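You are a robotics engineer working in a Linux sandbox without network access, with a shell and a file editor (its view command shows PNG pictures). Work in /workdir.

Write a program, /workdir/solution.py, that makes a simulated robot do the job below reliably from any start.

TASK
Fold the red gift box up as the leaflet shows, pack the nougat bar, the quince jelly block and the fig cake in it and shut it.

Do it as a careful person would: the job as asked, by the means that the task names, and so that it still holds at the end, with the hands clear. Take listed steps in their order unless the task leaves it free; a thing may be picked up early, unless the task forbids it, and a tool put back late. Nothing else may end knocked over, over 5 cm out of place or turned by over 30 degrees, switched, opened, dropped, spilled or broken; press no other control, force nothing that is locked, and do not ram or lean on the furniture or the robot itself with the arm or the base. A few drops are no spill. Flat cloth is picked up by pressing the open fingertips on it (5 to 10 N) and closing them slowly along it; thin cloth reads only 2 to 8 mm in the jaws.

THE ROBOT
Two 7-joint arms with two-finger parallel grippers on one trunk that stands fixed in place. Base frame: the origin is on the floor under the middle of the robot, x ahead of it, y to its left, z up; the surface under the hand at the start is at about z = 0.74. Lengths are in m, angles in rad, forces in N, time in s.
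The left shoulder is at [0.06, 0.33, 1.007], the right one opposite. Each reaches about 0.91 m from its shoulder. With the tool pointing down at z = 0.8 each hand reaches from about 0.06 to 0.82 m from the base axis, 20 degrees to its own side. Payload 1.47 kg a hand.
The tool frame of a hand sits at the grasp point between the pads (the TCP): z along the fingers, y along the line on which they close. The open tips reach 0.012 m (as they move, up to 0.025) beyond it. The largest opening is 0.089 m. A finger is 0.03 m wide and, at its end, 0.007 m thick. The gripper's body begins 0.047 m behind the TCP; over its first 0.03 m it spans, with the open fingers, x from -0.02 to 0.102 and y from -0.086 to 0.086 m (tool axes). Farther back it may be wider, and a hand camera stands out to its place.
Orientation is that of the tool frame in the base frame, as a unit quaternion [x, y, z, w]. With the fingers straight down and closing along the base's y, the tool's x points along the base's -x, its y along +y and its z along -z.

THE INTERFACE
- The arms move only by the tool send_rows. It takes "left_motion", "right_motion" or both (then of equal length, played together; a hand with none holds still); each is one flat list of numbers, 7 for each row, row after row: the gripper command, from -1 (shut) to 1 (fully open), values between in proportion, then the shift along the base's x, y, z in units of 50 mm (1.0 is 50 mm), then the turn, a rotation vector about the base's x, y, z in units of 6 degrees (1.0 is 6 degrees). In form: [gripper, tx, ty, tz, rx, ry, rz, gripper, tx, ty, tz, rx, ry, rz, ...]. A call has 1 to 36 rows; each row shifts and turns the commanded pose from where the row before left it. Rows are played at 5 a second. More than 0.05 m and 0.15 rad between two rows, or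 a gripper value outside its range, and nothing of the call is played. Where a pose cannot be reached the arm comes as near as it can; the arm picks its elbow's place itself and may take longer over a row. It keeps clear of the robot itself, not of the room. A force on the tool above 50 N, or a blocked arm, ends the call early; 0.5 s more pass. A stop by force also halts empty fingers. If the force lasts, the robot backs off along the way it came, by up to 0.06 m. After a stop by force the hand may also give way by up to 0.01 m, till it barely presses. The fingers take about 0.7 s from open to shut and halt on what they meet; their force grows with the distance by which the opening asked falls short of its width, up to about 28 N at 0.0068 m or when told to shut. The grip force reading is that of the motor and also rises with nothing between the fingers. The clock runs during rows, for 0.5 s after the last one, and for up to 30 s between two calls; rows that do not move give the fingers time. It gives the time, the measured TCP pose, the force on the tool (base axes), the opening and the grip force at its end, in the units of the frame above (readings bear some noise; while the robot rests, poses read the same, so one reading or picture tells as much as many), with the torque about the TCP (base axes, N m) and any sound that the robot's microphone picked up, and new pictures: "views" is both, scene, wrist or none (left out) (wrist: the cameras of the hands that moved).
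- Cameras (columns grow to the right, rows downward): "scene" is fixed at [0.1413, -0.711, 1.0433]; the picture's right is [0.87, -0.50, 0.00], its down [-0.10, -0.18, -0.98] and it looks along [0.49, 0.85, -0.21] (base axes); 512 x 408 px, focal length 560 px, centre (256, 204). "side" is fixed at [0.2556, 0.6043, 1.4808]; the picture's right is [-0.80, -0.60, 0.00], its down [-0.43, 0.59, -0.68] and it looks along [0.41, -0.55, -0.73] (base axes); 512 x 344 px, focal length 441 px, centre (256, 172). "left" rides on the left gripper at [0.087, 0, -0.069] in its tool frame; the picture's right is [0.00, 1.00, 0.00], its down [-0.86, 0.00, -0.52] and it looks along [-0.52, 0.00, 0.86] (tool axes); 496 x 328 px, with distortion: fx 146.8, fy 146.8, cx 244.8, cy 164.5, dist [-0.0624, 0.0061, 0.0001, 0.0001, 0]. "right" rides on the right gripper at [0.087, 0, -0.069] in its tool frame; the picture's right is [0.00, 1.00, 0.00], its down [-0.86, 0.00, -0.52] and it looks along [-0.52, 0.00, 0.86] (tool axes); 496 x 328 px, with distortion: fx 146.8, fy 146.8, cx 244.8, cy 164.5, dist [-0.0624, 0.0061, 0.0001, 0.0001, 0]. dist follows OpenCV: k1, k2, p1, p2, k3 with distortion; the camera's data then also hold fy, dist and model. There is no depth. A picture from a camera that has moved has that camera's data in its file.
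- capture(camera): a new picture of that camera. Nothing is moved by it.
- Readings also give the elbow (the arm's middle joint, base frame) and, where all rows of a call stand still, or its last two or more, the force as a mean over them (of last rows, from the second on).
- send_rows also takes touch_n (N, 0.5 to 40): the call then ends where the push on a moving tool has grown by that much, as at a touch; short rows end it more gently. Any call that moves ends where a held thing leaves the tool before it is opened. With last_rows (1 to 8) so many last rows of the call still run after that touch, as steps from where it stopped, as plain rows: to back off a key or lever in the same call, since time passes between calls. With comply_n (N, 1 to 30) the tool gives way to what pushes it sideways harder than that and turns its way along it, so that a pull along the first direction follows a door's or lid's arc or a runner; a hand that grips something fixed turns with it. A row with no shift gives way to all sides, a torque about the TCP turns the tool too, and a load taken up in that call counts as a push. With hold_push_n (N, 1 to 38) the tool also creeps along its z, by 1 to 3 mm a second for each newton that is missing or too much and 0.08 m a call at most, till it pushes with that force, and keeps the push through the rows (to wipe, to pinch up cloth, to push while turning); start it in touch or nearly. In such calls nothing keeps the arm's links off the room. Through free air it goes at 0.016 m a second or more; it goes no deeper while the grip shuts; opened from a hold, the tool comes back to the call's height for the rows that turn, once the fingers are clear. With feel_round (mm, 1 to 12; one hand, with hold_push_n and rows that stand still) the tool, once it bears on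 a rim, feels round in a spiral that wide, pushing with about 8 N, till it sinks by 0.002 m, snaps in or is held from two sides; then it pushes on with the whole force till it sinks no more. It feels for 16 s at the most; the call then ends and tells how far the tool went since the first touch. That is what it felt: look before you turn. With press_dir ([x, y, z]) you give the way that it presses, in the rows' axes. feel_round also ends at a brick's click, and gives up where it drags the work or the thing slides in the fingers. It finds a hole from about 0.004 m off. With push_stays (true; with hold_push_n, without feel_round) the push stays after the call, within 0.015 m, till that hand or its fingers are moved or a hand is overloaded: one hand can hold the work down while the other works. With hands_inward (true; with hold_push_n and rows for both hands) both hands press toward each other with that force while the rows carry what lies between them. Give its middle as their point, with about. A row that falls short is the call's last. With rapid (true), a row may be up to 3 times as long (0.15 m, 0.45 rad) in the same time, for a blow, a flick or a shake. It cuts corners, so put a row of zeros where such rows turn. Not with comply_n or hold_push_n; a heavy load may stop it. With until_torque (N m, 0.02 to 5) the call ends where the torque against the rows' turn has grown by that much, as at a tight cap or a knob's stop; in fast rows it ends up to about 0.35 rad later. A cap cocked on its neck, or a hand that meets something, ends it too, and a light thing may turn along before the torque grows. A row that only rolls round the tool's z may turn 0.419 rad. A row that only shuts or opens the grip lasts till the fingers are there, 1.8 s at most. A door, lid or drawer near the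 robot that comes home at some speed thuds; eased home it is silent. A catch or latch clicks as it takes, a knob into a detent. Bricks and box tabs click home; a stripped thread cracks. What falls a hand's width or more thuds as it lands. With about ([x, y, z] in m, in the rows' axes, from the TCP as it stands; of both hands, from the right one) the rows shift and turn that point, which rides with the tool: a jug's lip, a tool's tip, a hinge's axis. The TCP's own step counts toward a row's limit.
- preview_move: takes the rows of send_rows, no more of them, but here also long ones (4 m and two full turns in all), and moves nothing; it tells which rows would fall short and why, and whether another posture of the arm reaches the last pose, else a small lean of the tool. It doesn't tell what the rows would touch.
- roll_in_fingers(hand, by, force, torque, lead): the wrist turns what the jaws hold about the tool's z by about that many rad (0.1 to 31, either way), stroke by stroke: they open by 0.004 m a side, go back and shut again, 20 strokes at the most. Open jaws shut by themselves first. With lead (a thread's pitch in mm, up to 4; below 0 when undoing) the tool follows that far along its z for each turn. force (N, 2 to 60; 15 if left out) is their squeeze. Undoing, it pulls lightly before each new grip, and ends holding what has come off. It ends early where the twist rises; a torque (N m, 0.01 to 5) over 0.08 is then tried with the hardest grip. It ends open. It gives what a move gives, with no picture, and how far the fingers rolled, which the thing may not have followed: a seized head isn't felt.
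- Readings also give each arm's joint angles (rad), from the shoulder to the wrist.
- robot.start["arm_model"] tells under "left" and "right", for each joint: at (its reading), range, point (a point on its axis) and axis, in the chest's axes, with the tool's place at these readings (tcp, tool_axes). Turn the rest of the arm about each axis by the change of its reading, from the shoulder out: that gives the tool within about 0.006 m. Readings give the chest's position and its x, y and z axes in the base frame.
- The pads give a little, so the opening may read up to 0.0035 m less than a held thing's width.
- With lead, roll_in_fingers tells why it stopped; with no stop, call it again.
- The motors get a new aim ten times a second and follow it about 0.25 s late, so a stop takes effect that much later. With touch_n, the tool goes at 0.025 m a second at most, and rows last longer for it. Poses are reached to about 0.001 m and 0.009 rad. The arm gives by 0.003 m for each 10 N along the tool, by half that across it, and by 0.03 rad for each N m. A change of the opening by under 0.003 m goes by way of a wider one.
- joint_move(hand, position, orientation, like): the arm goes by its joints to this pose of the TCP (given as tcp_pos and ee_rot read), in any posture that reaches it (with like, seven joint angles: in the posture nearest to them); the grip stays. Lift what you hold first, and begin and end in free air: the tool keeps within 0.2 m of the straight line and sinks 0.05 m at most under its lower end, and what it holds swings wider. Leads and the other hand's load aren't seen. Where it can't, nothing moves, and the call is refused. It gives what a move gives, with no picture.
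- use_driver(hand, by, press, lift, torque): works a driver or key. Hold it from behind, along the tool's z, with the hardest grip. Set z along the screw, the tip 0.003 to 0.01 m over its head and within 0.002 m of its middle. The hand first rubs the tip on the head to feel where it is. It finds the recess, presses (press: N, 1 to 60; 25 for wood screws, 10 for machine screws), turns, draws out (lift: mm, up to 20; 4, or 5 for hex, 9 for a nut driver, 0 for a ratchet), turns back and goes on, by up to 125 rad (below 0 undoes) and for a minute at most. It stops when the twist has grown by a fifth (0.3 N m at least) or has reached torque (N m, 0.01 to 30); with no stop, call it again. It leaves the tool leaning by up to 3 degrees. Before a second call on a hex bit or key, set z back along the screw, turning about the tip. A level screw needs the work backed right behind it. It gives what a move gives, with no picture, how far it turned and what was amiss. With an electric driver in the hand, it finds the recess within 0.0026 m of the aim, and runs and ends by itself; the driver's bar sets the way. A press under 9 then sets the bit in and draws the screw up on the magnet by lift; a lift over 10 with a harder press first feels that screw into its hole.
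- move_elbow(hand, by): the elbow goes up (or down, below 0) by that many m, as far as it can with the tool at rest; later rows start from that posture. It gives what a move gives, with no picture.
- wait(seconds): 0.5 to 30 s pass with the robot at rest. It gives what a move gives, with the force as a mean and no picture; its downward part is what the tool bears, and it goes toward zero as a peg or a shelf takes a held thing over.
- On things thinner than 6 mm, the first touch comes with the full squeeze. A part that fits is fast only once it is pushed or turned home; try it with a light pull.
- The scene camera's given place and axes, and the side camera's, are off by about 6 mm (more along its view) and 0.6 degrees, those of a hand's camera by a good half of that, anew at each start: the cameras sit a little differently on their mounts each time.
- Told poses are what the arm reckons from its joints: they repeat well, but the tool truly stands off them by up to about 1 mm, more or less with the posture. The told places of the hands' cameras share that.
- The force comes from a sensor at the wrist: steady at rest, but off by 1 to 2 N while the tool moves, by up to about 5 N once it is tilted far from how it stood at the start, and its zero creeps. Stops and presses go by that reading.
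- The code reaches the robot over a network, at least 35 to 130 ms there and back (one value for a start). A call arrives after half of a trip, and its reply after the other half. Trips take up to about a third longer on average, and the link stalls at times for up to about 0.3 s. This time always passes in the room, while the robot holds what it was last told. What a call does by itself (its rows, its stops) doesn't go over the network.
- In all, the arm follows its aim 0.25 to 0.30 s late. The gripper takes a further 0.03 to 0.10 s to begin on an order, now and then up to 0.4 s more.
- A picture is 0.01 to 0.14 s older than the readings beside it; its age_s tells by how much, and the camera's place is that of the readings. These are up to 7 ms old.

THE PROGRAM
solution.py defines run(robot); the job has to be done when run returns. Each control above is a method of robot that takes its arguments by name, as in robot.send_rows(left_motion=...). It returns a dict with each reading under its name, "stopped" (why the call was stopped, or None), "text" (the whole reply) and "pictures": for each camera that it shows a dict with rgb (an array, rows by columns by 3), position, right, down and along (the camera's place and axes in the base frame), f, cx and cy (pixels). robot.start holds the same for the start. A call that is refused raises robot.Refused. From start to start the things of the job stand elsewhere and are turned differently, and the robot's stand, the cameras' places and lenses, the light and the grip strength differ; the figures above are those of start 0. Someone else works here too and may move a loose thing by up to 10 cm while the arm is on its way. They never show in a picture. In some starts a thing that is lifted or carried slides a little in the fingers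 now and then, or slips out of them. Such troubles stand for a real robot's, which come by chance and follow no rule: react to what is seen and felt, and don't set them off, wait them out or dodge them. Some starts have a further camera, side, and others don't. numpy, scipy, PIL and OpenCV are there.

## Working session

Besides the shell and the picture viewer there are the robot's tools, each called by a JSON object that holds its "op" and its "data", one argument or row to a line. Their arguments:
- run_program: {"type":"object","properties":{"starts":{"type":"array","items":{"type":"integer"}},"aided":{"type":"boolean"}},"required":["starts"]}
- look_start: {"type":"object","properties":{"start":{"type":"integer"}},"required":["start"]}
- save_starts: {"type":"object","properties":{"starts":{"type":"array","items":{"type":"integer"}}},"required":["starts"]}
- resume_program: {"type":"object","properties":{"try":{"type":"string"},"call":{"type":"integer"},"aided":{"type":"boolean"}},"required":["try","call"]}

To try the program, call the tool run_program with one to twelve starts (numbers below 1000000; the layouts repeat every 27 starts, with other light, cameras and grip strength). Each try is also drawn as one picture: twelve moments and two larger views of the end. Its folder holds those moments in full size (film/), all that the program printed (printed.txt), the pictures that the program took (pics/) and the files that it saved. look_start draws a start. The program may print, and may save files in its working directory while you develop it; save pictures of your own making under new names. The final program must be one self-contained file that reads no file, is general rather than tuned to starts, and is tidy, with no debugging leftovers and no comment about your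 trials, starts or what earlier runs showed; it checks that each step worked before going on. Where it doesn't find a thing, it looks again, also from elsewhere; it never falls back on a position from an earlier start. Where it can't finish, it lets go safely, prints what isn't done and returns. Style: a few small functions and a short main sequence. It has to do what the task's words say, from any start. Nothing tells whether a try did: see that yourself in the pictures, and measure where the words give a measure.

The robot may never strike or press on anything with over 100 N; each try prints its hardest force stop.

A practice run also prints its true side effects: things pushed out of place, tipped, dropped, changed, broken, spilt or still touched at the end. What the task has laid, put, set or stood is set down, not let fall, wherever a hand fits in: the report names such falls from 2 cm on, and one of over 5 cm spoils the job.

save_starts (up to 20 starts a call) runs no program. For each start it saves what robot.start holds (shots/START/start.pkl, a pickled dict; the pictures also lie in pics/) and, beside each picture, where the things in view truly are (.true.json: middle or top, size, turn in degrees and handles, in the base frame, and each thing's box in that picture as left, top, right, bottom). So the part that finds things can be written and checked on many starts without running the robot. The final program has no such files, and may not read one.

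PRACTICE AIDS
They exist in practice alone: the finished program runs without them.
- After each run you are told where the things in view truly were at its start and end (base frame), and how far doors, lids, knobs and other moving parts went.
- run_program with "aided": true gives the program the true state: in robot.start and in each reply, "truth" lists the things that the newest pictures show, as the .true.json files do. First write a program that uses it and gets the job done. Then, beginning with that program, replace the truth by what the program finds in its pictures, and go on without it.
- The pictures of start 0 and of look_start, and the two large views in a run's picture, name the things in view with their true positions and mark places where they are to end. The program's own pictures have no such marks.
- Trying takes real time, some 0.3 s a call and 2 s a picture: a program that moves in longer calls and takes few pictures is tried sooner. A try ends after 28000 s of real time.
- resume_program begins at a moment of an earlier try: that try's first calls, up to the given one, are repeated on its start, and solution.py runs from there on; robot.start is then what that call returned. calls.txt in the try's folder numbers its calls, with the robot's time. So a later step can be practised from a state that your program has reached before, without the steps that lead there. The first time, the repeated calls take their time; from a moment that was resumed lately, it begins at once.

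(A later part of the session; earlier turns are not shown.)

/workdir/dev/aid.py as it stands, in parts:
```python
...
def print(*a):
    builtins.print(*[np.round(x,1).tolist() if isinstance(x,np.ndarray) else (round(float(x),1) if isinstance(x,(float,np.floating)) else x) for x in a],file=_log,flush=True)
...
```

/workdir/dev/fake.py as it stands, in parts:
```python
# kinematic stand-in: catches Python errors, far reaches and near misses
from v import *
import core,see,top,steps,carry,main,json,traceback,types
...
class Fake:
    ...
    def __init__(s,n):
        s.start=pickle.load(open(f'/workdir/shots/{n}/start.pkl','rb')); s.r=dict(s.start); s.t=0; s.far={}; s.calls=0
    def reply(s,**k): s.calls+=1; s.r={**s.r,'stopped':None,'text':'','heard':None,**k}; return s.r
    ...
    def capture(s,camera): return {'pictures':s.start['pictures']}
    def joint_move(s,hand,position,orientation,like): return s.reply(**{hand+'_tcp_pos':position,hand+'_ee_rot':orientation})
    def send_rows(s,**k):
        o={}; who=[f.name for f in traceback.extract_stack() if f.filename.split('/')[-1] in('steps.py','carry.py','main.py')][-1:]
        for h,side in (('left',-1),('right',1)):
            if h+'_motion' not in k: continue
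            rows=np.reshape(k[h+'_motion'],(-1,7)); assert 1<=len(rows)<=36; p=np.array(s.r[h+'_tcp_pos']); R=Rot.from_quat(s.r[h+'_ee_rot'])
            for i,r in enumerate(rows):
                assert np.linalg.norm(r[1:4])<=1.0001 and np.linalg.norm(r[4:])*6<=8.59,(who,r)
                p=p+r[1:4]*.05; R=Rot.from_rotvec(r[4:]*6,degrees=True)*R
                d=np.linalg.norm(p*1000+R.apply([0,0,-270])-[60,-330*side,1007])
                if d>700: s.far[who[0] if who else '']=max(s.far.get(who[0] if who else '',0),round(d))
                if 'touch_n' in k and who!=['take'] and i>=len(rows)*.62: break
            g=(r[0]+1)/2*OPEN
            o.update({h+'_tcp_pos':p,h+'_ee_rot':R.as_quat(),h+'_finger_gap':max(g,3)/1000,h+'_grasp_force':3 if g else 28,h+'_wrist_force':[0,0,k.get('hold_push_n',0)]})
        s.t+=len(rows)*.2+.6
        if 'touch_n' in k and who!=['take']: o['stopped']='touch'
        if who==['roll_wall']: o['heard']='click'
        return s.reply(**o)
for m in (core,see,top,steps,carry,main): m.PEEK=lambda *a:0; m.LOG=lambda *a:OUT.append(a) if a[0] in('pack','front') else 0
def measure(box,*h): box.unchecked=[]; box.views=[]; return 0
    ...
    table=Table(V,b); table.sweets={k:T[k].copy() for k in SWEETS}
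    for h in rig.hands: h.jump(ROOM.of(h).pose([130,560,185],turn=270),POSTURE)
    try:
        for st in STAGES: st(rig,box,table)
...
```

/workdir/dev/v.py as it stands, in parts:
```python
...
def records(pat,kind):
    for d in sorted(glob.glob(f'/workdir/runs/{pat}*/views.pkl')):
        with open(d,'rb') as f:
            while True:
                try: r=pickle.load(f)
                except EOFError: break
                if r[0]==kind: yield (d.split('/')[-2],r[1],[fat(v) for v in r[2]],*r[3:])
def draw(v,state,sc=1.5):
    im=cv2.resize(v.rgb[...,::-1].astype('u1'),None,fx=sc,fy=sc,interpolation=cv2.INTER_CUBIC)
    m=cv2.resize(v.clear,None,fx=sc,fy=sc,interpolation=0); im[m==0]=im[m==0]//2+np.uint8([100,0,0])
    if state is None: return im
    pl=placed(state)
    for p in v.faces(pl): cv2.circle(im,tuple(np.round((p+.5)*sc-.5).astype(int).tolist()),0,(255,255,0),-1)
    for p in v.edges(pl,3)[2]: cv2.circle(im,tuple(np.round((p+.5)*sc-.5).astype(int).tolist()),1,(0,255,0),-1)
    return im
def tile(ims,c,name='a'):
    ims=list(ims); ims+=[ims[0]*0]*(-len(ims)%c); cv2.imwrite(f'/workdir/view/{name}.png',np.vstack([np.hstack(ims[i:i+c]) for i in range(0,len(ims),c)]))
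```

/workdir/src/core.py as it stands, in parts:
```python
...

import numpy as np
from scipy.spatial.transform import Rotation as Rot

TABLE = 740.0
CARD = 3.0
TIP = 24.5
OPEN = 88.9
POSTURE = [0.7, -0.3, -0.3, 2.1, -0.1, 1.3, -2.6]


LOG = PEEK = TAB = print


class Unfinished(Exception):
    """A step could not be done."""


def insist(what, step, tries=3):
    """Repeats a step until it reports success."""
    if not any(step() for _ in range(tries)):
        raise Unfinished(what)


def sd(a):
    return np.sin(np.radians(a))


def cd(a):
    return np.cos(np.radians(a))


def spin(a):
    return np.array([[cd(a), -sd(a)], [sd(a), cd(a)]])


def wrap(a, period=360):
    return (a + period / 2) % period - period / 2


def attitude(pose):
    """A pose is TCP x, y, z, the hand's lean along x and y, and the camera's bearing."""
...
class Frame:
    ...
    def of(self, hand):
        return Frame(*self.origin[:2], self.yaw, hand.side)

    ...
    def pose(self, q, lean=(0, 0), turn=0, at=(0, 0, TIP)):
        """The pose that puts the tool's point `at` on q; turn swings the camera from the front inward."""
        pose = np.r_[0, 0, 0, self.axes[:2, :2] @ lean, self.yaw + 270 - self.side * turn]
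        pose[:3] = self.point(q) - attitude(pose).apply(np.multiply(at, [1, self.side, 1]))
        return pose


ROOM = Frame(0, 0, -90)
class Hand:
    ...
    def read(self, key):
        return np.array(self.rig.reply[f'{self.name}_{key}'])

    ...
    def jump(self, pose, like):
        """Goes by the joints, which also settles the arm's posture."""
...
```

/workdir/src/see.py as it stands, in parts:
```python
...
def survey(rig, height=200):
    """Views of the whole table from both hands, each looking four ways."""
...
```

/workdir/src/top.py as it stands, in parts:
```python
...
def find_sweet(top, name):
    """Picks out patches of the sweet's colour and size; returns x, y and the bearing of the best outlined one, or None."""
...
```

```bash
cd /workdir && python3 - <<'E'
s=open('/workdir/dev/fake.py').read()
s=s.replace("from v import *","import os,sys\nfrom v import *\nif os.environ.get('SRC'):\n    for m in ('core','see','top','steps','carry','main'): del sys.modules[m]\n    sys.path.insert(0,os.environ['SRC']); from main import *\nfrom kin import Arm")
s=s.replace("s.t=0; s.far={}; s.calls=0","s.t=0; s.far={}; s.calls=0; s.arm={h:Arm(s.start,h) for h in ('left','right')}; s.trace=[]")
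s=s.replace("def joint_move(s,hand,position,orientation,like): return s.reply(**{hand+'_tcp_pos':position,hand+'_ee_rot':orientation})",
"""def joint_move(s,hand,position,orientation,like):
        a=s.arm[hand]; q0=a.q.copy(); a.nearest(np.array(position),Rot.from_quat(orientation).as_matrix(),np.array(like)); s.t+=.6+np.abs(a.q-q0).max()*1.2
        s.trace.append((hand,'JUMP',a.q.copy(),a.swing(q0,a.q))); return s.reply(**{hand+'_tcp_pos':position,hand+'_ee_rot':orientation,hand+'_joint angles':a.q.copy(),hand+'_elbow':a.elbow()})
    def move_elbow(s,hand,by):
        a=s.arm[hand]; a.lift(by); s.t+=2; s.trace.append((hand,'ELBOW',a.q.copy(),0)); return s.reply(**{hand+'_joint angles':a.q.copy(),hand+'_elbow':a.elbow()})""")
s=s.replace("                if 'touch_n' in k and who!=['take'] and i>=","                e=s.arm[h].track(p,R.as_matrix()); s.trace.append((h,'/'.join(chain),s.arm[h].q.copy(),e))\n                if 'touch_n' in k and who!=['take'] and i>=")
s=s.replace("o={}; who=","o={}; chain=[f.name for f in traceback.extract_stack() if f.filename.split('/')[-1] in('steps.py','carry.py','main.py') and f.name[0]!='<'][-2:]; who=")
s=s.replace("o.update({h+'_tcp_pos':p,","o.update({h+'_joint angles':s.arm[h].q.copy(),h+'_elbow':s.arm[h].elbow(),h+'_tcp_pos':p,")
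s=s.replace("for m in (core,see,top,steps,carry,main): m.PEEK=lambda *a:0;","for m in (core,see,top,steps,carry,main): m.PEEK=m.TAB=lambda *a:0;")
s+='''    import itertools
    for h in ('left','right'):
        for k,g in itertools.groupby([t for t in f.trace if t[0]==h],key=lambda t:t[1]):
            g=list(g); Q=np.array([t[2] for t in g]); e=max(t[3] for t in g); lim=f.arm[h].range; near=np.minimum(Q-lim[:,0],lim[:,1]-Q).min(0)
            bad=[f'j{i+1}:{near[i]:.2f}' for i in range(7) if near[i]<.15]
            if os.environ.get('V') or bad or e>(30 if k=='JUMP' else 1.5): print('  ',h[0],k[-28:],' '.join(f'{v:.1f}' for v in Q[-1]),f'e{e:.0f}' if e>1.5 else '',*bad)
'''
open('/workdir/dev/fake.py','w').write(s)
open('/workdir/dev/kin.py','w').write('''import numpy as np
from scipy.spatial.transform import Rotation as Rot
def rod(a,t):
    K=np.array([[0,-a[2],a[1]],[a[2],0,-a[0]],[-a[1],a[0],0]]); return np.eye(3)+np.sin(t)*K+(1-np.cos(t))*K@K
class Arm:
    def __init__(s,start,h):
        m=start['arm_model'][h]; s.at,s.P,s.A=map(np.array,(m['at'],m['point'],m['axis'])); s.A=s.A/np.linalg.norm(s.A,axis=1)[:,None]
        s.tcp=np.array(m['tcp']); s.T=np.array(m['tool_axes']).T; s.ch=np.array(start['chest position']); s.q=np.array(start[h+'_joint angles'],float); s.range=np.array(m['range'])
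    def fk(s,q):
        R=np.eye(3); t=np.zeros(3); P=[]; A=[]
        for a0,a,p,ax in zip(s.at,q,s.P,s.A):
            P.append(R@p+t+s.ch); A.append(R@ax); r=rod(ax,a-a0); t=R@(p-r@p)+t; R=R@r
        p=R@s.tcp+t+s.ch; P=np.array(P); A=np.array(A)
        return p,R@s.T,np.vstack([np.cross(A,p-P).T,A.T*.3]),P
    def elbow(s): return s.fk(s.q)[3][3]
    def step(s,p,R,pull=None):
        p0,R0,J,_=s.fk(s.q); E=R@R0.T; e=np.r_[p-p0,.3*Rot.from_matrix(E).as_rotvec()]; free=np.ones(7,bool)
        for _ in range(2):
            Jf=J*free; G=Jf.T@np.linalg.inv(Jf@Jf.T+1e-4*np.eye(6)); d=G@e
            if pull is not None: d=d+(np.eye(7)-np.linalg.pinv(Jf)@Jf)@(pull*free)
            d*=min(1,.15/max(np.abs(d).max(),1e-9)); out=(s.q+d<s.range[:,0])|(s.q+d>s.range[:,1])
            if not out.any(): break
            free&=~out
        s.q=np.clip(s.q+d,*s.range.T); return np.linalg.norm(e)*1000
    def track(s,p,R):
        for _ in range(12):
            e=s.step(p,R)
            if e<.3: break
        return e
    def nearest(s,p,R,like):
        s.q=like.astype(float).copy()
        for _ in range(60): s.step(p,R,.3*(like-s.q))
        s.track(p,R)
    def swing(s,a,b):
        P=np.array([s.fk(q)[0] for q in np.linspace(a,b,9)]); return np.linalg.norm(P-np.linspace(P[0],P[-1],9),axis=1).max()*1000
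    def lift(s,by):
        p,R,_,P=s.fk(s.q); z=P[3,2]+by
        for _ in range(80):
            g=np.array([(s.fk(s.q+d)[3][3,2]-s.elbow()[2])*1e3 for d in np.eye(7)*1e-3]); s.step(p,R,np.clip((z-s.elbow()[2])*20,-1,1)*g*3)
        s.track(p,R)
''')
E
cd dev && time SRC=/workdir/dev/bak/src051 V=1 python3 fake.py 0 2>&1 | cut -c1-110 | head -130
```

```text
0 [572  85 -66] 886 334 {'pry': 701, 'fold_back': 717, 'shut': 707} 360 nr1 qr5 fl13
   l JUMP 2.6 -1.8 -1.1 1.8 -1.5 2.2 -3.0 e145 j7:0.00
   l slid/slide 3.1 -0.1 -3.1 2.5 -1.6 -0.1 -3.0 e229 j1:0.00 j2:0.10 j3:0.00 j7:0.00
   l pin/pinned 3.1 -0.1 -3.1 2.5 -1.6 -0.1 -3.0 e200 j1:0.00 j3:0.00 j7:0.00
   l lifted/pry 2.4 -1.2 -1.7 1.6 -1.5 1.2 -3.0 e290 j1:0.00 j3:0.00 j7:0.00
   l lift/lifted 2.4 -1.7 -1.1 1.9 -1.6 2.1 -3.0 e297 j7:0.02
   l lifted/pry 2.3 -1.4 -1.5 2.4 -1.5 1.5 -3.0 e177 j2:0.01 j7:0.02
   l lift/lifted 2.7 -2.0 -0.7 2.2 -1.5 2.6 -3.0 e65 j2:0.00 j7:0.02
   l front_stands/fold_front 2.5 -2.0 -1.2 2.2 -1.9 2.1 -3.0 e99 j2:0.00 j7:0.02
   l fold_front/overfold 2.3 -1.3 -1.6 2.2 -1.6 1.4 -3.0 e102 j2:0.00 j7:0.02
   l front_stands/fold_front 2.8 -2.0 -0.8 2.1 -1.6 2.5 -3.0 e103 j2:0.00 j7:0.02
   l pin/pinned 2.7 -2.0 -0.6 2.0 -1.5 2.7 -3.0 e118 j2:0.00 j7:0.02
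   l back_stands/fold_back 2.5 -1.3 -1.7 1.6 -1.5 1.3 -3.0 e261 j2:0.00 j7:0.02
   l fold_back/swing 2.6 -2.0 -1.0 2.4 -1.5 2.3 -3.0 e272 j2:0.00 j7:0.00
   l back_stands/fold_back 2.8 -2.0 -0.9 1.7 -1.5 2.3 -3.1 e127 j2:0.00 j7:0.00
   l fold_back/overfold 2.7 -2.0 -1.1 1.7 -1.4 2.3 -3.1 e128 j2:0.00 j7:0.00
   l back_stands/fold_back 2.9 -1.8 -0.8 1.4 -1.5 2.4 -3.1 e214 j1:0.00 j2:0.00 j7:0.00
   l fold_long_walls/back_stands 3.1 -2.0 0.0 1.9 -1.4 3.0 -3.1 e184 j1:0.00 j2:0.00 j6:0.01 j7:0.00
   l fold_sides/clamp_by 3.1 -2.0 -0.0 1.9 -1.4 3.0 -3.1 e82 j1:0.00 j2:0.01 j6:0.06 j7:0.00
   l fold_sides/fold_ears 3.1 -2.0 0.2 1.9 3.1 3.1 -1.8 e215 j1:0.00 j2:0.01 j5:0.00 j6:0.04 j7:0.00
   l fold_ear/approach 3.1 -2.0 1.1 1.2 3.1 3.1 -2.5 e306 j1:0.00 j2:0.01 j5:0.00 j6:0.00
   l folded/fold_ear 3.1 -2.0 1.0 1.2 3.1 3.1 -2.1 e305 j1:0.00 j2:0.01 j5:0.00 j6:0.00
   l fold_ear/pinch 3.1 -2.0 1.1 1.3 3.1 3.1 -2.1 e330 j1:0.00 j2:0.01 j5:0.00 j6:0.00
   l fold_ears/folded 3.1 -2.0 0.9 1.4 3.1 3.1 -2.1 e226 j1:0.00 j2:0.01 j5:0.00 j6:0.00
   l fold_ear/approach 3.1 -2.0 1.2 0.5 3.1 2.3 -1.6 e221 j1:0.00 j2:0.01 j5:0.00 j6:0.00
   l folded/fold_ear 3.1 -2.0 1.2 0.4 3.1 2.3 -2.0 e325 j1:0.00 j2:0.01 j5:0.00
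   l fold_ear/pinch 2.7 -1.7 2.5 0.0 1.6 2.2 -2.0 e220 j1:0.00 j2:0.01 j4:0.09 j5:0.00
   l fold_ears/folded 2.8 -1.6 2.5 0.0 1.6 2.3 -1.9 e219 j4:0.09
   l fold_sides/fold_ears 3.1 -1.1 1.7 0.0 1.6 2.4 1.6 e233 j1:0.00 j4:0.09
   l clamp_by/clamped 3.1 -1.1 1.7 0.0 1.6 2.5 1.6 e251 j1:0.00 j4:0.09
   l clamped/clamp 3.1 -1.6 2.1 0.0 1.6 2.1 1.6 e316 j1:0.00 j4:0.09
   l release/unclamp 3.1 -1.3 2.1 0.0 1.6 2.3 1.7 e312 j1:0.00 j4:0.09
   l fold_sides/release 3.1 -1.1 1.7 0.0 1.6 2.5 1.6 e294 j1:0.00 j4:0.09
   l fold_sides/clamp_by 3.1 -1.1 1.7 0.0 1.6 2.4 1.6 e240 j1:0.00 j4:0.09
   l lifted/pry 3.1 -1.5 1.5 0.0 1.6 2.2 1.5 e265 j1:0.00 j4:0.09
   l lift/lifted 3.1 -1.1 1.7 0.0 1.6 2.4 1.6 e255 j1:0.00 j4:0.09
   l fold_side/raise_wall 3.1 -1.2 1.6 0.0 1.6 2.4 1.6 e323 j1:0.00 j4:0.09
   l locked/roll_wall 3.1 -1.3 1.5 0.0 1.6 2.1 -3.0 e418 j1:0.00 j4:0.09 j7:0.00
   l fold_side/locked 3.1 -1.1 1.7 0.0 1.6 2.4 1.6 e370 j1:0.00 j4:0.09 j7:0.00
   l pack/take 3.1 -1.6 3.1 0.0 0.1 1.3 -3.1 e221 j1:0.00 j3:0.00 j4:0.09 j7:0.00
   l take/carry 3.1 -1.5 3.1 0.0 0.1 1.4 -3.1 e113 j1:0.00 j3:0.00 j4:0.09 j7:0.00
   l lay_in/carry 3.1 -1.5 1.4 0.0 1.6 2.1 -2.8 e449 j1:0.00 j3:0.00 j4:0.09 j7:0.00
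   l pack/lay_in 3.1 -1.5 1.4 0.0 1.6 2.1 -2.8 e436 j1:0.00 j4:0.09
   l lay_in/let_go 3.1 -1.5 1.4 0.0 1.6 2.1 -2.8 e436 j1:0.00 j4:0.09
   l pack/lay_in 3.1 -1.2 1.4 0.0 1.6 2.3 -2.8 e449 j1:0.00 j4:0.09
   l pack/stand_by 3.1 -1.1 1.5 0.0 1.6 2.5 -3.1 e444 j1:0.00 j4:0.09 j7:0.00
   l steady_by/steadied 3.1 -1.1 1.7 0.0 1.6 2.5 -3.1 e256 j1:0.00 j4:0.09 j7:0.00
   l steadied/steady 3.1 -1.5 2.1 0.0 1.6 2.2 -3.1 e265 j1:0.00 j4:0.09 j7:0.00
   l fold_lid_flaps 3.1 -1.1 1.7 0.0 1.6 2.5 -3.1 e263 j1:0.00 j4:0.09 j7:0.00
   l steady_by/steadied 2.7 -1.4 2.5 0.0 1.6 2.4 -1.8 e250 j1:0.00 j4:0.09 j7:0.00
   l fold_wing/approach 2.9 -1.7 2.6 0.0 1.6 2.1 -1.8 e200 j4:0.09
   l wing_folded/fold_wing 2.9 -1.7 2.6 0.0 1.6 2.2 -1.8 e233 j1:0.11 j4:0.09
   l fold_wing/pinch 2.8 -1.6 2.5 0.0 1.6 2.3 -1.9 e229 j1:0.04 j4:0.09
   l fold_lid_flaps/wing_folded 2.7 -1.4 2.5 0.0 1.6 2.4 -1.8 e221 j4:0.09
   l close 3.1 -1.0 1.7 0.0 1.6 2.5 1.6 e221 j1:0.00 j4:0.09
   l close/shut 3.1 -1.2 1.6 0.0 1.6 2.5 1.9 e429 j1:0.00 j4:0.09
   l close 3.1 -1.1 1.7 0.0 1.6 2.4 1.6 e353 j1:0.00 j4:0.09
   r JUMP 2.7 -1.8 -0.9 1.8 -1.6 2.3 -3.0 e558 j7:0.00
   r shift/take 3.1 -2.0 -0.6 2.2 0.0 3.0 -3.1 e381 j1:0.00 j2:0.00 j6:0.09 j7:0.00
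   r take/carry 3.1 -2.0 -0.5 2.1 0.1 3.0 -3.1 e373 j1:0.00 j2:0.00 j6:0.09 j7:0.00
   r shift/carry 3.1 -2.0 -0.3 1.3 3.1 2.6 -1.6 e421 j1:0.00 j2:0.00 j5:0.00 j6:0.00 j7:0.00
   r shift/let_go 3.1 -2.0 -0.3 1.3 3.1 2.6 -1.6 e235 j1:0.00 j2:0.00 j5:0.00
   r shift/shift 3.1 -2.0 -0.3 1.5 3.1 2.8 -1.6 e226 j1:0.00 j2:0.00 j5:0.00
   r slid/slide 3.1 -2.0 -0.7 2.3 3.1 3.1 2.1 e379 j1:0.00 j2:0.00 j5:0.00 j6:0.00
   r fold_long_walls 3.1 -2.0 -0.5 2.2 3.1 3.1 -2.9 e306 j1:0.00 j2:0.00 j5:0.00 j6:0.00
   r pin/pinned 3.1 -2.0 -0.5 2.2 3.1 3.1 -2.7 e293 j1:0.00 j2:0.00 j5:0.00 j6:0.00
   r pinned/hold 3.1 -2.0 -1.0 1.8 3.1 2.4 -1.9 e571 j1:0.00 j2:0.00 j5:0.00 j6:0.00
   r pin/pinned 3.1 -2.0 -1.2 2.1 3.1 2.3 -1.7 e523 j1:0.00 j2:0.00 j5:0.00
   r pinned/hold 3.1 -2.0 -1.1 2.4 3.1 2.8 -2.1 e529 j1:0.00 j2:0.00 j5:0.00
   r fold_long_walls 3.1 -2.0 -1.0 2.5 3.1 2.7 -1.9 e507 j1:0.00 j2:0.00 j5:0.00
   r clamp_by/clamped 3.1 -2.0 -0.5 2.2 3.1 3.1 1.8 e455 j1:0.00 j2:0.00 j5:0.00 j6:0.00
   r clamped/clamp 2.0 -2.0 -2.3 2.7 3.1 1.2 3.1 e395 j1:0.00 j2:0.00 j5:0.00 j6:0.00 j7:0.00
   r release/unclamp 1.8 -2.0 -2.4 3.0 3.1 1.3 3.1 e282 j2:0.00 j5:0.00 j7:0.00
   r fold_sides/release 0.7 -2.0 -3.1 3.2 3.1 1.4 2.3 e310 j2:0.00 j3:0.00 j4:0.00 j5:0.00
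   r fold_sides/clamp_by 0.7 -2.0 -3.1 3.2 3.1 1.3 2.3 e306 j2:0.00 j3:0.00 j4:0.00 j5:0.00
   r fold_sides/fold_ears 0.4 -2.0 -3.1 3.2 3.1 1.3 -1.1 e318 j2:0.00 j3:0.00 j4:0.00 j5:0.00
   r fold_ear/approach 0.6 -2.0 -3.1 3.1 3.1 1.3 -1.2 e435 j2:0.00 j3:0.00 j4:0.00 j5:0.00
   r folded/fold_ear 0.5 -2.0 -3.1 3.1 3.1 1.3 -0.9 e440 j2:0.00 j3:0.00 j4:0.01 j5:0.00
   r fold_ear/pinch 0.3 -2.0 -3.1 3.2 3.1 1.4 -1.1 e438 j2:0.00 j3:0.00 j4:0.00 j5:0.00
   r fold_ears/folded 0.2 -2.0 -3.1 3.2 3.1 1.3 -1.2 e450 j2:0.00 j3:0.00 j4:0.00 j5:0.00
   r fold_ear/approach 0.3 -2.0 -3.1 3.1 3.1 1.2 -0.6 e492 j2:0.00 j3:0.00 j4:0.00 j5:0.00
   r folded/fold_ear 2.4 -1.5 -1.8 1.7 2.5 -0.6 2.0 e482 j2:0.00 j3:0.00 j4:0.05 j5:0.00
   r fold_ear/pinch 2.2 -1.5 -1.7 1.8 2.6 -0.7 1.9 
   r fold_ears/folded 2.2 -1.4 -1.7 2.0 2.7 -0.7 2.0 
   r fold_sides/fold_ears 1.5 -0.7 -1.6 3.0 3.1 0.6 3.1 e633 j5:0.00 j7:0.00
   r lifted/pry -1.4 0.8 1.0 2.8 3.1 0.7 3.1 e716 j5:0.00 j7:0.00
   r lift/lifted -3.1 -0.6 3.1 1.3 3.1 -1.6 3.1 e668 j1:0.00 j3:0.00 j5:0.00 j6:0.07 j7:0.00
   r fold_side/raise_wall -3.1 -1.0 3.1 0.5 3.1 -1.7 3.1 e636 j1:0.00 j3:0.00 j5:0.00 j6:0.00 j7:0.00
   r locked/roll_wall -2.2 -1.4 2.8 0.1 3.1 -1.7 0.9 e559 j1:0.00 j3:0.00 j4:0.15 j5:0.00 j6:0.00 j7:0.00
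   r fold_side/locked -3.1 -1.0 3.1 0.4 3.1 -1.7 3.1 e587 j1:0.00 j3:0.00 j4:0.15 j5:0.00 j6:0.00 j7:0.00
   r clamp_by/clamped -3.1 -1.0 3.1 0.4 3.1 -1.7 3.1 e598 j1:0.00 j3:0.00 j5:0.00 j6:0.00 j7:0.00
   r clamped/clamp -3.1 -1.0 3.1 1.2 3.1 -1.7 3.1 e677 j1:0.00 j3:0.00 j5:0.00 j6:0.00 j7:0.00
   r release/unclamp -3.1 -0.6 3.1 1.4 3.1 -1.7 3.1 e658 j1:0.00 j3:0.00 j5:0.00 j6:0.00 j7:0.00
   r fold_sides/release -3.1 -1.0 3.1 0.4 3.1 -1.7 3.1 e634 j1:0.00 j3:0.00 j5:0.00 j6:0.00 j7:0.00
   r pack/take -2.8 -0.7 3.1 1.6 3.1 -0.8 2.0 e607 j1:0.00 j3:0.00 j5:0.00 j6:0.00 j7:0.00
   r take/carry -2.8 -0.6 3.1 1.6 3.1 -0.9 2.0 e36 j3:0.00 j5:0.00
   r lay_in/carry -3.1 -0.4 3.1 1.8 3.1 -1.0 3.1 e679 j1:0.00 j3:0.00 j5:0.00 j7:0.00
   r pack/lay_in -3.1 -0.5 3.1 1.7 3.1 -1.1 3.1 e682 j1:0.00 j3:0.00 j5:0.00 j7:0.00
   r lay_in/let_go -3.1 -0.5 3.1 1.7 3.1 -1.1 3.1 e682 j1:0.00 j3:0.00 j5:0.00 j7:0.00
   r pack/lay_in -3.1 -0.1 3.1 2.1 3.1 -0.9 3.1 e681 j1:0.00 j3:0.00 j5:0.00 j7:0.00
   r pack/stand_by -3.1 -0.1 3.1 1.9 3.1 -1.1 3.1 e675 j1:0.00 j3:0.00 j5:0.00 j7:0.00
   r pack/take -2.8 -0.7 3.1 1.5 3.1 -0.6 0.4 e554 j1:0.00 j3:0.00 j5:0.00 j7:0.00
   r take/carry -2.8 -0.7 3.1 1.5 3.1 -0.7 0.4 e7 j3:0.00 j5:0.00
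   r lay_in/carry -2.2 -1.1 3.0 0.9 2.9 -1.2 1.0 e8 j3:0.00 j5:0.00
   r pack/lay_in -2.2 -1.1 3.0 0.9 2.9 -1.1 1.0  j3:0.07 j5:0.14
   r lay_in/let_go -2.2 -1.1 3.0 0.9 2.9 -1.1 1.0  j3:0.07 j5:0.14
   r pack/lay_in -2.1 -0.9 3.0 1.0 2.9 -1.2 1.0  j3:0.06 j5:0.14
   r pack/stand_by -2.5 -0.3 3.1 1.7 3.0 -1.1 0.6 e37 j3:0.00 j5:0.01
   r steady_by/steadied -1.0 1.0 1.4 2.0 3.0 -0.7 1.8 e304 j1:0.02 j3:0.00 j5:0.01
   r fold_lid_flaps/tuck_folded -1.6 1.3 1.2 2.9 3.0 0.5 3.1 e354 j5:0.01 j7:0.00
   r tuck_folded/fold_tuck -1.0 1.8 1.4 1.8 3.0 -0.7 3.0 e336 j2:0.00 j5:0.00 j7:0.00
   r fold_lid_flaps/tuck_folded -1.0 1.3 1.7 2.0 2.5 -0.8 2.3 e18 j5:0.00 j7:0.00
   r fold_wing/approach -0.7 1.6 1.5 1.6 2.4 -0.8 2.1 
   r wing_folded/fold_wing -0.8 1.4 1.5 1.9 2.4 -0.6 2.3 
   r fold_wing/pinch -0.9 1.5 1.6 1.9 2.4 -0.8 2.2 
   r fold_lid_flaps/wing_folded -1.0 1.3 1.7 2.0 2.5 -0.8 2.3 
   r steady_by/steadied -0.6 1.1 1.8 1.9 2.2 -1.4 1.4 
   r steadied/steady -0.5 1.3 1.6 1.9 1.9 -1.0 1.4 
   r close -0.4 1.2 1.7 1.8 2.0 -1.1 1.4 
real	0m9.435s
user	0m9.394s
sys	0m0.133s
```

```bash
cd /workdir/dev && python3 - <<'E'
s=open('fake.py').read()
s=s.replace("    for h in rig.hands: h.jump(ROOM.of(h).pose([130,560,185],turn=270),POSTURE)\n","    keep=see.View; see.View=lambda h:0; see.survey(rig); see.View=keep\n")
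open('fake.py','w').write(s)
E
SRC=/workdir/dev/bak/src051 V=1 python3 fake.py 0 2>&1 | cut -c1-110 | grep -E "^0|JUMP|roll_wall|j[1-7]:|fold_back|fold_ear$|clamp$|hold$|fold_tuck|fold_wing$|shut|lay_in$" | head -70; SRC=/workdir/dev/bak/src051 python3 fake.py 1 2 9 2>&1 | cut -c1-110 | head -50
```

```text
0 [572  85 -66] 894 338 {'pry': 701, 'fold_back': 717, 'shut': 707} 360 nr1 qr5 fl13
   l JUMP 0.7 -0.1 -0.4 2.1 -0.0 1.2 -2.8 e8
   l back_stands/fold_back 2.9 -1.5 -1.7 1.0 -1.4 1.5 2.4 e8 j1:0.02
   l fold_back/swing 2.2 -1.1 -1.3 2.4 -1.0 1.4 3.1  j7:0.00
   l back_stands/fold_back 2.7 -1.3 -1.8 1.5 -0.9 1.7 2.6  j7:0.07
   l fold_back/overfold 2.7 -1.3 -1.8 1.6 -0.9 1.6 2.6 
   l back_stands/fold_back 3.0 -1.0 -1.7 0.9 -0.9 1.9 2.4  j1:0.06
   l fold_ear/approach 1.1 -2.0 -2.0 2.6 -1.3 1.2 -1.6  j2:0.00
   l folded/fold_ear 1.3 -2.0 -1.9 2.4 -1.2 1.0 -1.1  j2:0.00
   l fold_ear/pinch 1.2 -1.9 -1.8 2.4 -1.0 1.2 -1.2  j2:0.05
   l fold_ears/folded 1.4 -1.9 -1.6 2.3 -0.9 1.2 -1.1  j2:0.11
   l fold_ear/approach 1.7 -1.9 -1.8 2.1 -1.0 1.0 -0.8  j2:0.14
   l folded/fold_ear 1.6 -1.8 -1.9 2.3 -1.0 0.9 -1.2  j2:0.14
   l locked/roll_wall 1.9 -1.1 -1.4 2.6 -1.7 1.2 -1.6 
   l pack/take -0.2 1.0 0.3 1.2 -0.4 0.7 -3.0  j7:0.01
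   l take/carry -0.2 0.9 0.4 1.2 -0.4 0.8 -3.0  j7:0.07
   l lay_in/carry -2.1 -0.3 2.7 2.4 -0.5 0.5 -2.1  j7:0.00
   l steadied/steady -1.4 0.5 1.5 2.6 -0.0 0.5 -3.1  j7:0.00
   l fold_lid_flaps -2.2 0.7 2.3 2.5 -0.3 1.1 -2.8  j7:0.01
   l close/shut -2.3 0.1 2.9 2.3 -0.0 0.9 2.2  j3:0.01
   r JUMP 0.7 -0.1 -0.4 2.1 -0.0 1.2 -2.8 e98
   r pinned/hold 3.0 -0.8 -2.3 2.1 0.3 0.2 -3.0  j1:0.08 j7:0.06
   r pin/pinned 2.8 -0.6 -2.2 2.1 0.3 0.4 -2.9  j1:0.10 j7:0.08
   r pinned/hold 2.3 -1.0 -2.1 2.4 -0.1 0.1 -3.1  j7:0.00
   r fold_long_walls 2.1 -0.8 -1.7 2.4 -0.0 0.4 -2.9  j7:0.02
   r locked/roll_wall 1.5 0.2 -0.8 2.3 -0.7 0.4 -1.8 
   r pack/take 3.1 -0.5 -2.8 2.2 -0.7 0.3 -2.3  j1:0.00
   r take/carry 3.0 -0.4 -2.7 2.2 -0.6 0.4 -2.4  j1:0.02
   r lay_in/carry 3.0 -1.2 -1.8 1.8 -1.5 1.5 -1.5  j1:0.00
   r pack/lay_in 3.1 -1.2 -1.8 1.8 -1.5 1.5 -1.5  j1:0.00
   r lay_in/let_go 3.1 -1.2 -1.8 1.8 -1.5 1.5 -1.5  j1:0.00
   r pack/lay_in 3.0 -1.1 -1.6 1.8 -1.3 1.6 -1.5  j1:0.00
   r pack/stand_by 2.2 -1.2 -1.2 2.2 -1.1 1.7 -1.8  j1:0.06
   r tuck_folded/fold_tuck 1.7 -1.8 -1.8 2.4 -0.4 0.5 0.2  j2:0.00
1 [476  35 149] 903 344 {'pry': 706, 'fold_back': 722, 'shut': 712} 320 nr0 qr5 fl5
   l lifted/pry 3.0 -1.3 -2.1 1.0 -1.0 1.4 2.3  j1:0.00
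   l lift/lifted 2.4 -0.9 -1.7 1.7 -0.9 1.4 2.4  j1:0.04
   l lifted/pry 2.3 -0.7 -1.8 2.4 -1.0 0.8 2.9  j7:0.07
   l front_stands/fold_front 2.5 -0.8 -1.9 2.1 -1.0 0.9 2.7  j7:0.10
   l back_stands/fold_back 3.0 -1.5 -1.8 1.0 -1.3 1.5 2.4 e18 j1:0.01
   l fold_back/swing 2.2 -1.0 -1.3 2.4 -1.0 1.3 3.0  j1:0.12 j7:0.01
   l back_stands/fold_back 2.7 -1.3 -1.8 1.5 -0.8 1.7 2.6  j7:0.08
   l back_stands/fold_back 3.1 -1.0 -1.7 0.8 -0.9 2.0 2.4  j1:0.00
   l fold_ear/approach 1.1 -2.0 -2.0 2.6 -1.3 1.1 -1.5  j2:0.00
   l folded/fold_ear 1.4 -2.0 -1.9 2.4 -1.2 1.0 -1.1  j2:0.00
   l fold_ear/pinch 1.2 -1.9 -1.8 2.4 -1.0 1.2 -1.2  j2:0.05
   l fold_ears/folded 1.4 -1.9 -1.6 2.3 -0.9 1.2 -1.1  j2:0.11
   l fold_ear/approach 1.7 -1.9 -1.8 2.1 -1.0 1.0 -0.8  j2:0.14
   l folded/fold_ear 1.6 -1.8 -1.9 2.3 -1.0 0.9 -1.2  j2:0.14
   l pack/take 0.4 0.9 -0.4 1.5 0.3 0.6 -3.1  j7:0.00
   l take/carry 0.4 0.8 -0.4 1.5 0.3 0.7 -3.0  j7:0.00
   l lay_in/carry 0.7 0.3 -0.1 2.3 -0.6 0.5 -2.0  j7:0.01
   l pack/stand_by 0.6 -0.3 -0.4 2.4 -0.1 1.0 -2.9  j7:0.14
   l steady_by/steadied 0.6 -0.5 -0.4 2.5 -0.0 1.1 -3.0  j7:0.09
   l steadied/steady 1.9 -0.5 -1.7 2.6 0.0 0.4 -3.1  j7:0.00
   l fold_lid_flaps 1.0 -0.7 -0.8 2.5 -0.3 1.1 -2.7  j7:0.01
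   r pinned/hold -0.2 0.8 0.8 2.1 0.3 0.2 -3.0  j7:0.01
   r pin/pinned -0.3 0.5 1.0 2.1 0.4 0.4 -3.0  j7:0.02
   r pinned/hold -0.9 1.0 1.1 2.4 -0.1 0.2 -3.1  j7:0.00
   r fold_long_walls -1.1 0.8 1.5 2.4 -0.0 0.4 -2.9  j7:0.02
   r steadied/steady -0.6 0.4 1.1 2.4 0.3 0.3 -3.0  j7:0.02
   r close -1.1 0.2 1.7 2.4 0.5 0.6 -3.0  j7:0.06
2 [569 -12 -90] 945 369 {'pry': 706, 'fold_back': 722, 'take': 715, 'shut': 712} 364 nr2 qr65 qr29 fl36 fl22
   l pinned/hold -0.2 0.8 0.8 2.1 0.3 0.2 -3.1  j7:0.00
   l pin/pinned -0.3 0.5 1.0 2.1 0.4 0.4 -3.0  j7:0.02
   l pinned/hold -0.9 1.0 1.1 2.4 -0.1 0.2 -3.1  j7:0.00
   l fold_long_walls -1.1 0.8 1.5 2.4 -0.0 0.4 -2.9  j7:0.02
   l shift/take -2.8 -0.9 3.0 1.4 0.1 0.7 -3.0  j3:0.04 j7:0.02
   l take/carry -2.8 -0.8 3.0 1.4 0.1 0.8 -3.0  j3:0.04 j7:0.02
   l shift/carry -1.8 -0.4 2.2 2.4 0.9 0.6 1.3  j3:0.07 j7:0.13
   l tuck_folded/fold_tuck -1.4 1.7 1.3 2.4 -0.1 0.5 0.0  j2:0.14
   r JUMP 0.7 -0.1 -0.4 2.1 -0.0 1.2 -2.8 e95
   r fold_ear/approach 1.9 -0.6 -2.1 2.6 0.9 0.7 -3.0 e37 j3:0.00 j7:0.01
   r folded/fold_ear 2.1 -0.6 -2.2 2.5 0.9 0.7 -2.6  j7:0.02
   r folded/fold_ear 2.1 -0.8 -2.2 2.3 0.7 0.7 -2.4  j7:0.14
   r locked/roll_wall 2.5 0.3 -2.0 2.7 0.1 0.1 -2.6  j1:0.04 j7:0.01
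   r fold_side/locked 2.3 0.4 -2.3 2.3 0.5 1.1 1.3 e35 j1:0.00 j3:0.07 j7:0.00
   r shift/take 2.8 -1.2 -2.3 1.1 -0.9 1.2 0.0  j1:0.11
9 [486  82 -84] 914 353 {'pry': 702, 'fold_back': 718, 'shut': 708} 326 nr2 qr43 qr20 fl7
   l JUMP 0.7 -0.1 -0.4 2.1 -0.0 1.2 -2.8 e82
   l back_stands/fold_back 2.9 -0.9 -2.3 1.5 -0.4 1.4 2.3  j1:0.13
   l fold_back/overfold 2.9 -0.9 -2.3 1.6 -0.4 1.4 2.3  j1:0.14
   l back_stands/fold_back 3.1 -0.9 -2.1 0.9 -0.6 1.8 2.3  j1:0.00
   l fold_ear/approach 1.1 -2.0 -2.0 2.6 -1.3 1.2 -1.6  j2:0.00
```

```bash
cd /workdir
cat dev/stest.py; python3 - <<'E'
import sys; sys.path.insert(0,'dev')
from v import *
ims=[]
for run,n,views,name,prior,t in records('051','sweet'):
    if name[0]=='q' and (run[-1]=='2' or run[-1]=='0' and n>300):
        top=Top(views,prior[:2],(170,170),2); p=find_sweet(top,name)
        print(run,n,np.round(prior),t,[(round(c,2),None if q is None else np.round(q).tolist()) for c,q in top.found[:3]])
        if n in (313,325,335,363,379,403,420,444,468): ims.append(draw(views[0],None,1))
tile(ims,3)
E
```

```text
from v import *
import types
def old(d):
    out,T=pickle.load(open(d+'/survey.pkl','rb')); H={}
    for n in('left','right'): H[n]=types.SimpleNamespace(name=n,mount=np.zeros(6),wood=np.zeros(3))
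    H['left'].other,H['right'].other=H['right'],H['left']; V=[]
    for n,p,g in out:
        for k,h in H.items(): h.measured=lambda k=k:g[k][0]; h.read=lambda _,k=k:g[k][1]/1000; h.rig=types.SimpleNamespace(robot=types.SimpleNamespace(capture=lambda camera:{'pictures':{n:p}}))
        V.append(View(H[n]))
    T={n:np.r_[np.array(t['centre'][:2])*1000,t['yaw']] for n,t in T.items() if n in SWEETS or n=='red gift box'}; b=T['red gift box']
    fit(V,np.r_[b,np.zeros(16)],np.r_[10,10,5,np.full(16,.01)],{k:h.mount for k,h in H.items()}); Table(V,b); return d.split('/')[-1],0,V,T
def show(top,n,t):
    p=find_sweet(top,n); f=top.found; good=[x for x in f if x[1] is not None and np.hypot(*(x[1]-t)[:2])<25]; bad=[x[0] for x in f if x[1] is not None and np.hypot(*(x[1]-t)[:2])>40]
    return (f"{n[:3]} "+(f"{np.hypot(*(good[0][1]-t)[:2]):.1f}/{wrap(good[0][1][2]-t[2],180):.0f} s{good[0][0]:.2f}" if good else 'MISS')+f" x{max(bad,default=0):.2f}"+(' WRONG' if p is None or np.hypot(*(p-t)[:2])>8 else ''))
if __name__=='__main__':
  for pat in sys.argv[1:]:
    S=pickle.load(open('/tmp/S046.pkl','rb')) if pat=='046' else records(pat,'survey')
    for d,_,V,T in S:
        top=Top(V,(610,0),(290,540),2); print(d,*[show(top,n,T[n]) for n in SWEETS if n in T],sep=' | ')
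    last=None;o=[]
    for d,k,V,n,prior,t in records(pat,'sweet'):
        if t is not None: o.append(f'{k} '+show(Top(V,t[:2],(170,170),2),n,t))
    for k in range(0,len(o),4): print('  ',*o[k:k+4],sep=' | ')
051_start0 311 [ 590 -190   90] [ 589. -190.  -90.] [(np.float64(0.48), [588.0, -190.0, 90.0]), (0.22, None)]
051_start0 313 [ 588. -190.   90.] [ 589. -190.  -90.] [(np.float64(0.36), [588.0, -190.0, 85.0]), (0.22, None)]
051_start0 325 [476.  45.  85.] [ 507.   42. -112.] [(0.22, None), (np.float64(0.14), [591.0, 13.0, 121.0]), (np.float64(0.1), [648.0, 14.0, 118.0])]
051_start2 335 [ 727. -227.  119.] [ 728. -229.  119.] [(0.22, None), (np.float64(0.1), [737.0, -232.0, 26.0])]
051_start2 360 [ 726. -227.  118.] [ 728. -229.  119.] [(np.float64(0.55), [728.0, -228.0, 118.0]), (0.22, None)]
051_start2 363 [ 728. -228.  118.] [ 728. -229.  119.] [(np.float64(0.29), [728.0, -229.0, 110.0]), (0.22, None)]
051_start2 379 [ 443. -255. -104.] [ 445. -254. -103.] [(0.22, None), (np.float64(0.17), [441.0, -263.0, 178.0])]
051_start2 403 [ 442. -252.   72.] [ 445. -254. -103.] [(np.float64(0.59), [442.0, -253.0, 74.0]), (0.22, None)]
051_start2 405 [ 442. -253.   74.] [ 445. -254. -103.] [(np.float64(0.65), [443.0, -254.0, 77.0]), (0.22, None)]
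051_start2 420 [ 443. -255. -104.] [ 444. -255. -104.] [(0.22, None), (np.float64(0.15), [441.0, -265.0, 184.0])]
051_start2 444 [ 440. -253.   77.] [ 444. -255. -104.] [(0.22, None), (np.float64(0.15), [440.0, -267.0, 185.0])]
051_start2 468 [ 440. -253.   74.] [ 444. -255. -104.] [(0.22, None), (np.float64(0.16), [439.0, -264.0, 178.0])]
```

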